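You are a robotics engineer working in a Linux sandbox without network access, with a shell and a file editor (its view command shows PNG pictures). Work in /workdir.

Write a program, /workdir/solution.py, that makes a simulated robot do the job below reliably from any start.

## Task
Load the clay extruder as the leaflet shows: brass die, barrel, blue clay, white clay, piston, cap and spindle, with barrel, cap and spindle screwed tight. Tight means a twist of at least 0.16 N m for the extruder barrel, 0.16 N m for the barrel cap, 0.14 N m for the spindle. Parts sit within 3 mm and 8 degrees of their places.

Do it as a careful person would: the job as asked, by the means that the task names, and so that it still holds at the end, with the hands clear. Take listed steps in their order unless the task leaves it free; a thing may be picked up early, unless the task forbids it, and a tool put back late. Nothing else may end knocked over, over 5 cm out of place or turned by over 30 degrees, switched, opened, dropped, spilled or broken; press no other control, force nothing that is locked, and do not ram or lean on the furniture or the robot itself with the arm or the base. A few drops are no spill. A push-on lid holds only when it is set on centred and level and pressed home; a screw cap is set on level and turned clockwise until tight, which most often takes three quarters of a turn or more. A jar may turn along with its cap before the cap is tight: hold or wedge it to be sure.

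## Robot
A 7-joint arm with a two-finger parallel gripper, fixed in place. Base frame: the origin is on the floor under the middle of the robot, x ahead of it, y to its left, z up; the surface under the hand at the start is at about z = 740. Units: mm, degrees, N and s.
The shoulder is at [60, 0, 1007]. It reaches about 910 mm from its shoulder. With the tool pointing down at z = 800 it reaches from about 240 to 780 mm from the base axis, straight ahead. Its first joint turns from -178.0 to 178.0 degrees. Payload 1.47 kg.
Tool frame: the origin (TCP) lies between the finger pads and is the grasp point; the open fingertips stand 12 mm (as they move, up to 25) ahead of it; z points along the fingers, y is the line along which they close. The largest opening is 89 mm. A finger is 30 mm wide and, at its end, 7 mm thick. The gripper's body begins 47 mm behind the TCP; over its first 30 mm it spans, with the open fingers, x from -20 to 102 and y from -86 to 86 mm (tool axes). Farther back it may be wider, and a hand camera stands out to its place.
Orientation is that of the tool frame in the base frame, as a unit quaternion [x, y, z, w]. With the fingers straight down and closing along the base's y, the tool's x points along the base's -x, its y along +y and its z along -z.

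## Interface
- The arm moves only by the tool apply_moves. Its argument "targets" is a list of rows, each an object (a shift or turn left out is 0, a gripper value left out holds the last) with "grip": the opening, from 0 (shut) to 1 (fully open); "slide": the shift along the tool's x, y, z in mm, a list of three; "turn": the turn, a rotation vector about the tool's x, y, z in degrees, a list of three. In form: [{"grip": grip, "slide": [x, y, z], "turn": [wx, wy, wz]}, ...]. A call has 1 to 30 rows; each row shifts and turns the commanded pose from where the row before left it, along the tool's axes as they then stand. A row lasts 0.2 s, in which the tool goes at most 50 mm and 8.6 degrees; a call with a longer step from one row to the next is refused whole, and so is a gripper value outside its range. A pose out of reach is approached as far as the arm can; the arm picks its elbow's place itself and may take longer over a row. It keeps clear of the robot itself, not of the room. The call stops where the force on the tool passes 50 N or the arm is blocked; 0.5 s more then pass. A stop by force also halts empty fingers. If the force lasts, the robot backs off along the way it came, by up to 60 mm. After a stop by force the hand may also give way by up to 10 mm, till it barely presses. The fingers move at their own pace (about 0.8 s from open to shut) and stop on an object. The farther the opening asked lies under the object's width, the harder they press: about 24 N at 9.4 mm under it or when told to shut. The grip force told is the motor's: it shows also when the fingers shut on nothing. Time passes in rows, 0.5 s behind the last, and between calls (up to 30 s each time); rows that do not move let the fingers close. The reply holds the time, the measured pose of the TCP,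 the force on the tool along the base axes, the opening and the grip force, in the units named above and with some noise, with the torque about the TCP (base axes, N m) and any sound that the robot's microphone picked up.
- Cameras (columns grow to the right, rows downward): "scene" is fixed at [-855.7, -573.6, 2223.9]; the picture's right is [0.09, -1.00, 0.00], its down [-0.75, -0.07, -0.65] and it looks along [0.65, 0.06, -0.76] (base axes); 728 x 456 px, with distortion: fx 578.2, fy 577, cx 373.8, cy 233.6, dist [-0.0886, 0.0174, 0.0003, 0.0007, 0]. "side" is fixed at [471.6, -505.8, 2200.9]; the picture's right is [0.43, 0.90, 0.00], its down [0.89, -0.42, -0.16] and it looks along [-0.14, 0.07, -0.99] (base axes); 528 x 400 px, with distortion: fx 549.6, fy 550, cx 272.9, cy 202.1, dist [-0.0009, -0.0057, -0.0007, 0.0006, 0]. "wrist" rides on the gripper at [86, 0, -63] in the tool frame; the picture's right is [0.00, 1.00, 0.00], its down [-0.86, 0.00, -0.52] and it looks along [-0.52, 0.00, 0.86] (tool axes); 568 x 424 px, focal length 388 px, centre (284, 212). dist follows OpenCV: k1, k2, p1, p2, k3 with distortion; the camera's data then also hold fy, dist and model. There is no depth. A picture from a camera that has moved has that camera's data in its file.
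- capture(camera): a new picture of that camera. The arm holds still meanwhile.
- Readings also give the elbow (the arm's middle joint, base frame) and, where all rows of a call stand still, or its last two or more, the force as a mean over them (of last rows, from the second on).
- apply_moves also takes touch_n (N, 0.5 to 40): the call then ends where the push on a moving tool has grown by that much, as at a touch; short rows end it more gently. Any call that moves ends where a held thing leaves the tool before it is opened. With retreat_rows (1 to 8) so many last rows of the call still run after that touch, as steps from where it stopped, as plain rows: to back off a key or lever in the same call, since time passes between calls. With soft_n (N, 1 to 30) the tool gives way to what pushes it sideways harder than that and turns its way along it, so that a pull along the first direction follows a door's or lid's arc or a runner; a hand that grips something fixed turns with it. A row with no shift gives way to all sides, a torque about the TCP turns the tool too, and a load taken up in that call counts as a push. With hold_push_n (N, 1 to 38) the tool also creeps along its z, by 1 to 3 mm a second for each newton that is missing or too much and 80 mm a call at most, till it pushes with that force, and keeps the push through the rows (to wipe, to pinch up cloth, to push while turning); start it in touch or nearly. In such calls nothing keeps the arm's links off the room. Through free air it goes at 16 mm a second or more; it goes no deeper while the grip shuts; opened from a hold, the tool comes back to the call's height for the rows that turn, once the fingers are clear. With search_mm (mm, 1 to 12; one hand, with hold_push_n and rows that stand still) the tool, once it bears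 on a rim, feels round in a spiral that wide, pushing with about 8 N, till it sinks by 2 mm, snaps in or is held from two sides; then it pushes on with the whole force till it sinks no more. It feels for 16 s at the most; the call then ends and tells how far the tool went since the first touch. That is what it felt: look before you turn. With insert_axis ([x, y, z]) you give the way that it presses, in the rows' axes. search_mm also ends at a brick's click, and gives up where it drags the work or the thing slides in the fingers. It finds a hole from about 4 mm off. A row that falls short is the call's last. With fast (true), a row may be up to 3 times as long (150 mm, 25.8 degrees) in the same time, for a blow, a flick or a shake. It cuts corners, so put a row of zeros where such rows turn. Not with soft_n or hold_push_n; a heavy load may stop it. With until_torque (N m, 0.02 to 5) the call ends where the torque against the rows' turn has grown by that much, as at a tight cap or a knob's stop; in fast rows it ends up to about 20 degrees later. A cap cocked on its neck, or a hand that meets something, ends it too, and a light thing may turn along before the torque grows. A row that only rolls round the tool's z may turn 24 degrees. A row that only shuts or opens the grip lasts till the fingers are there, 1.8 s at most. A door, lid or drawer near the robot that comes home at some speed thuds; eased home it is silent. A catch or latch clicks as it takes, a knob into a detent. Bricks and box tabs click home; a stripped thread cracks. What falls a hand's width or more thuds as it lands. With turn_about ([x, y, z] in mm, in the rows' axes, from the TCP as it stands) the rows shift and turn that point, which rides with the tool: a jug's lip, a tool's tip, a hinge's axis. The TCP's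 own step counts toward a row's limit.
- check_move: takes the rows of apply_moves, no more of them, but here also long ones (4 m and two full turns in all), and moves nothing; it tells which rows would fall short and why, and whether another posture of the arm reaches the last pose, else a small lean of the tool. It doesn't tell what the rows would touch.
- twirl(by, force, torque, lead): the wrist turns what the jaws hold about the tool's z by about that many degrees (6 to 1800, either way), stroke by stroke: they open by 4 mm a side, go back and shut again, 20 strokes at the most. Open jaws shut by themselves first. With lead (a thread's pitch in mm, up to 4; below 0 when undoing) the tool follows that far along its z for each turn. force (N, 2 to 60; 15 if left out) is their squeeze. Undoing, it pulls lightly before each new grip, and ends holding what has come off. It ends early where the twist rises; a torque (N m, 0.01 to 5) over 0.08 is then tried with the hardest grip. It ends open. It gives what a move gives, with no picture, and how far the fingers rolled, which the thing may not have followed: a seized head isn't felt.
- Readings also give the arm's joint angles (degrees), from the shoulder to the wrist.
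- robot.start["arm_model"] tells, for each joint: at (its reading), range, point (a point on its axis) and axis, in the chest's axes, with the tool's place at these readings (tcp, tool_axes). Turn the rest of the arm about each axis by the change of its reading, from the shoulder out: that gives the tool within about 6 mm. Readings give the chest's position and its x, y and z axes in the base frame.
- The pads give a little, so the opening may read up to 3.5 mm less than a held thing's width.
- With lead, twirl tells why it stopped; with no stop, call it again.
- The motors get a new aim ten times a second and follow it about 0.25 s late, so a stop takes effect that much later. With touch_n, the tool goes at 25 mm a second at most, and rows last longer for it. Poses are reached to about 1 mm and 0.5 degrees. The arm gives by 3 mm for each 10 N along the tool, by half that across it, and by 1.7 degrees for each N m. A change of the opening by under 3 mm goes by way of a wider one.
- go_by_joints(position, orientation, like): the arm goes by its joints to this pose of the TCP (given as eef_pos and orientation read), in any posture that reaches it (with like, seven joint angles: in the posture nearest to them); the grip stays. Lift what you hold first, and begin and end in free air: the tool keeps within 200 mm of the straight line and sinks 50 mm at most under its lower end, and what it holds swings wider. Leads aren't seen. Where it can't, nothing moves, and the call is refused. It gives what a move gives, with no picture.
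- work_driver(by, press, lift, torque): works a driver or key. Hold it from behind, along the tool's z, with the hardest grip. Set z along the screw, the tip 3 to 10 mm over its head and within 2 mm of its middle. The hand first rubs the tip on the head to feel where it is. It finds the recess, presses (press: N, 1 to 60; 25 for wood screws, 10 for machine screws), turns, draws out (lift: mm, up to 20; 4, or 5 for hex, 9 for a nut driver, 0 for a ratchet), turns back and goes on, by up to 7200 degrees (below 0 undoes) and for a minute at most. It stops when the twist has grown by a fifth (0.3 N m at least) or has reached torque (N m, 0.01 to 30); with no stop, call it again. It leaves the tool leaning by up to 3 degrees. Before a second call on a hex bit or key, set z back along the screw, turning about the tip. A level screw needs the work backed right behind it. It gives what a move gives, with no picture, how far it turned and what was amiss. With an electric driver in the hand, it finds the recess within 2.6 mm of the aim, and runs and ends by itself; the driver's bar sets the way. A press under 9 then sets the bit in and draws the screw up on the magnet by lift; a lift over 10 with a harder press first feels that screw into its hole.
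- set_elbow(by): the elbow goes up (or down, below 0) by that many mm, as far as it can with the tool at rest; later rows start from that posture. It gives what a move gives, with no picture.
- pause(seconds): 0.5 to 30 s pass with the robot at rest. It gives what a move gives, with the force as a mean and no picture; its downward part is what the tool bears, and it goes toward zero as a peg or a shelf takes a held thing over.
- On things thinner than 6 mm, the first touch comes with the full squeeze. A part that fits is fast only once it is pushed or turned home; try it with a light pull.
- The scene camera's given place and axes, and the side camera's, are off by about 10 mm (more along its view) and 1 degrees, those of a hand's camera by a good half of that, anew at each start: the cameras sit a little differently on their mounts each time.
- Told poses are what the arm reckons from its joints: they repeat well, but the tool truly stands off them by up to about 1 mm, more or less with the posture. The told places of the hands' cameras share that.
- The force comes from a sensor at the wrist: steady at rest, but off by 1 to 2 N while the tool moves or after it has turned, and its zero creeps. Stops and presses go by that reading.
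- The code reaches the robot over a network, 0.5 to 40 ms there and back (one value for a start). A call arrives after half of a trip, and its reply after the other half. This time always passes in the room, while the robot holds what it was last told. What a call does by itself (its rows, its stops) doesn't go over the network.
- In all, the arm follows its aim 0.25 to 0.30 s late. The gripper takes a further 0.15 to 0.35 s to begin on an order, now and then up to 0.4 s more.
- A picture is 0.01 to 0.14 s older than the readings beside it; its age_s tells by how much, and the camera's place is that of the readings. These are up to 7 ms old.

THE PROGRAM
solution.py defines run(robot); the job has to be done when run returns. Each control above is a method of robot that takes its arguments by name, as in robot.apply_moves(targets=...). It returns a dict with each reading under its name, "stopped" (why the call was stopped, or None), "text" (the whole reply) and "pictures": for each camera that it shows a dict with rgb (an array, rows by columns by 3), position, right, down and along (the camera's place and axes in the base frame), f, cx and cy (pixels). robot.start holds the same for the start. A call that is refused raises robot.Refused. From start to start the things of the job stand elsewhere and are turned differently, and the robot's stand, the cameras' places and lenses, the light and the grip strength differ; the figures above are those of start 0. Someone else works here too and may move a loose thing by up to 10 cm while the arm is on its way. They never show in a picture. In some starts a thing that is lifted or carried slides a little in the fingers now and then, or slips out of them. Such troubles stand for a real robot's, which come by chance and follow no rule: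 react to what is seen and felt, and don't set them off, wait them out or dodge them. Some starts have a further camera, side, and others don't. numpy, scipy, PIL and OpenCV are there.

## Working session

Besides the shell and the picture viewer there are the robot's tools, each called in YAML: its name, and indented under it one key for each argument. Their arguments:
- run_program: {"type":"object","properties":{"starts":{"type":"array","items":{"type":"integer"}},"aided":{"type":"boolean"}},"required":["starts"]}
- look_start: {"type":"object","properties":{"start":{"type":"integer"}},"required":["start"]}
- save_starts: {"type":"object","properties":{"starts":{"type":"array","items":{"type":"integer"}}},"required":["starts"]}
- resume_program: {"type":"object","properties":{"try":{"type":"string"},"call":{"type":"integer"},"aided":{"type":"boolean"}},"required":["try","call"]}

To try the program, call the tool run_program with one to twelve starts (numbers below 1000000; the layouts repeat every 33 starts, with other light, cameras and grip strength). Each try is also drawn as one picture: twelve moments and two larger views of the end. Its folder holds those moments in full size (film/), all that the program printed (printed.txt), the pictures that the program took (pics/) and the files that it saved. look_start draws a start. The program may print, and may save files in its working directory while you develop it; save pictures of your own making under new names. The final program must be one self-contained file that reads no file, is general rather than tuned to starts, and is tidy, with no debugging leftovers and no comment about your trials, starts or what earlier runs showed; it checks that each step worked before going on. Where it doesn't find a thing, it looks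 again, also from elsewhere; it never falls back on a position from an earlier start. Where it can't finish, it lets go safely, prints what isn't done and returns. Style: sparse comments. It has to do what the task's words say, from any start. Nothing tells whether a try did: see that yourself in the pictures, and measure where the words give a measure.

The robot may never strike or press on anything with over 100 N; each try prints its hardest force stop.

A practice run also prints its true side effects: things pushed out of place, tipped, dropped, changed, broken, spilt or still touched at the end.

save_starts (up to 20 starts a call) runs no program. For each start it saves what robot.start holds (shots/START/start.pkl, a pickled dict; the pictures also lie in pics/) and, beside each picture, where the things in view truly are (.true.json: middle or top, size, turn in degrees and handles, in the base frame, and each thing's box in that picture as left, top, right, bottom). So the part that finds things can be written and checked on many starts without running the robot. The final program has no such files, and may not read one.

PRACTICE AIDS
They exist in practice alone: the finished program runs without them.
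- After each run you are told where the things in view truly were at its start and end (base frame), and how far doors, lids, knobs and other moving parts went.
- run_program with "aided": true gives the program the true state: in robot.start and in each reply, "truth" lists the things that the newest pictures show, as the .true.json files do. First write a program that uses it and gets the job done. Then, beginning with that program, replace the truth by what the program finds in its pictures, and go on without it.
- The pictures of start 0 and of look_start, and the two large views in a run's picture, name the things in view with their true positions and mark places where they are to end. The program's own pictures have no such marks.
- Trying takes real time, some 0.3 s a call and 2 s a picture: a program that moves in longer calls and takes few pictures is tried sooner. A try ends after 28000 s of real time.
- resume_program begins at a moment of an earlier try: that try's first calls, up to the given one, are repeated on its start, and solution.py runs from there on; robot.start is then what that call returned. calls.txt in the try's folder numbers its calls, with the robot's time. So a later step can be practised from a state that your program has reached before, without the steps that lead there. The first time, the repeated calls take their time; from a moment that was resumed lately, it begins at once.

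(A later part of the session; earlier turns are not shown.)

View /tmp/a.png

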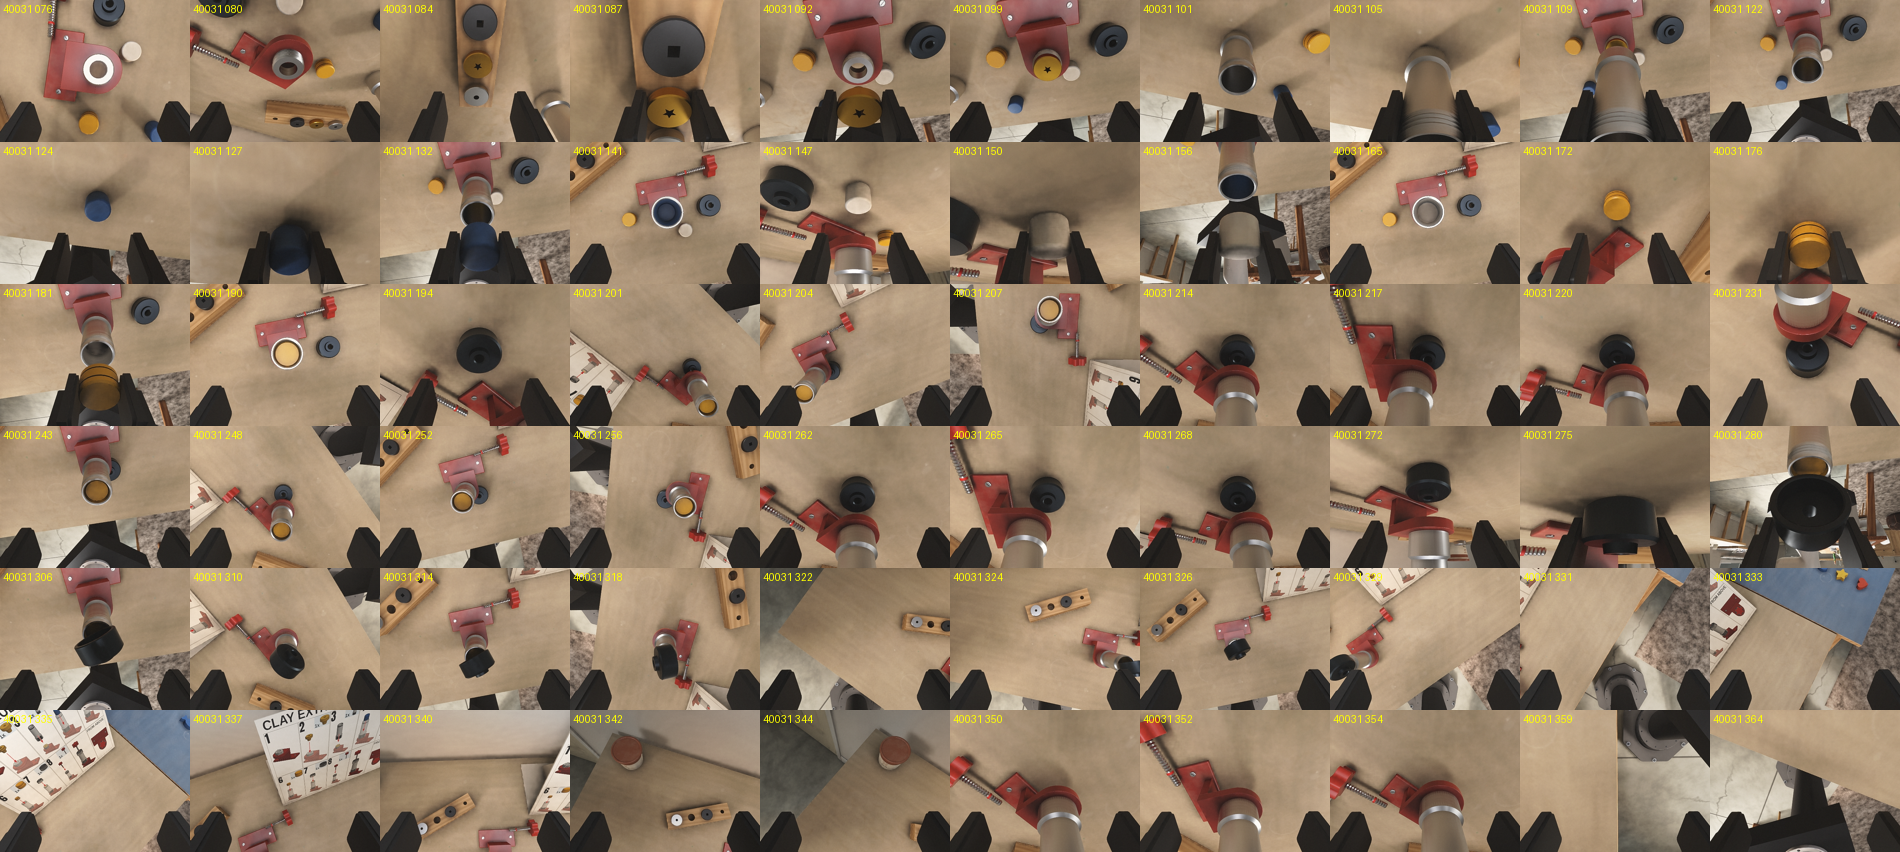

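View /tmp/b.png

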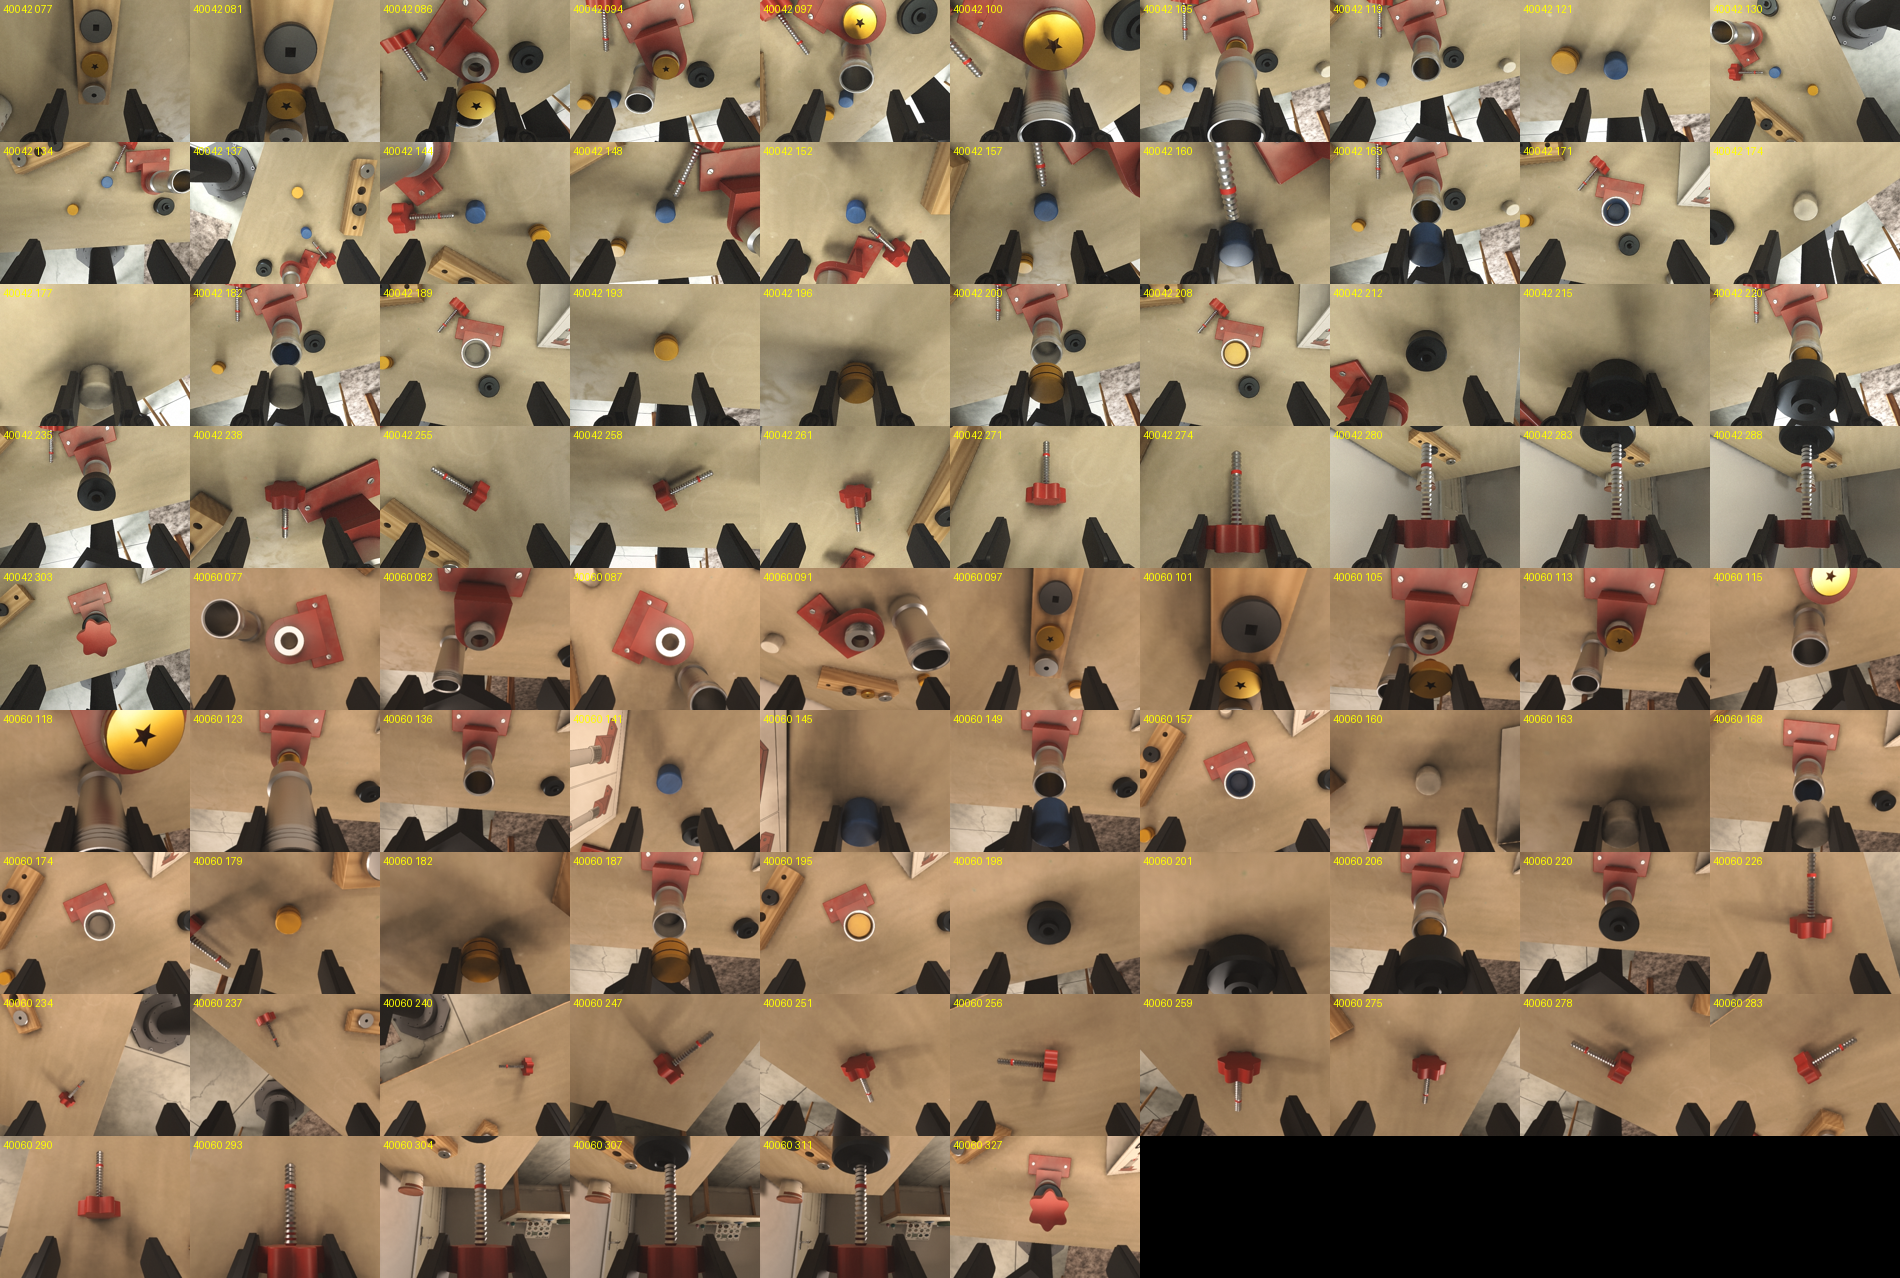

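```bash
cd /workdir; cmp solution.py final_048.py && cmp solution.py runs/048_start40060/solution.py && echo "solution.py is the version last run"; python3 -m py_compile solution.py && grep -cE 'dbg_|#D|truth|pickle' solution.py; tail -13 solution.py
```

```text
solution.py is the version last run
0


def run(robot):
    job = Job(robot)
    try:
        job.prepare()
        for part in job.parts:
            job.load(part)
    except Exception as trouble:
        left = [part.name for part in job.parts if part not in job.loaded]
        print(f'Not done: {", ".join(left)}. Stopped at the {left[0]}: {trouble}')
    if job.room:
        job.withdraw()
```

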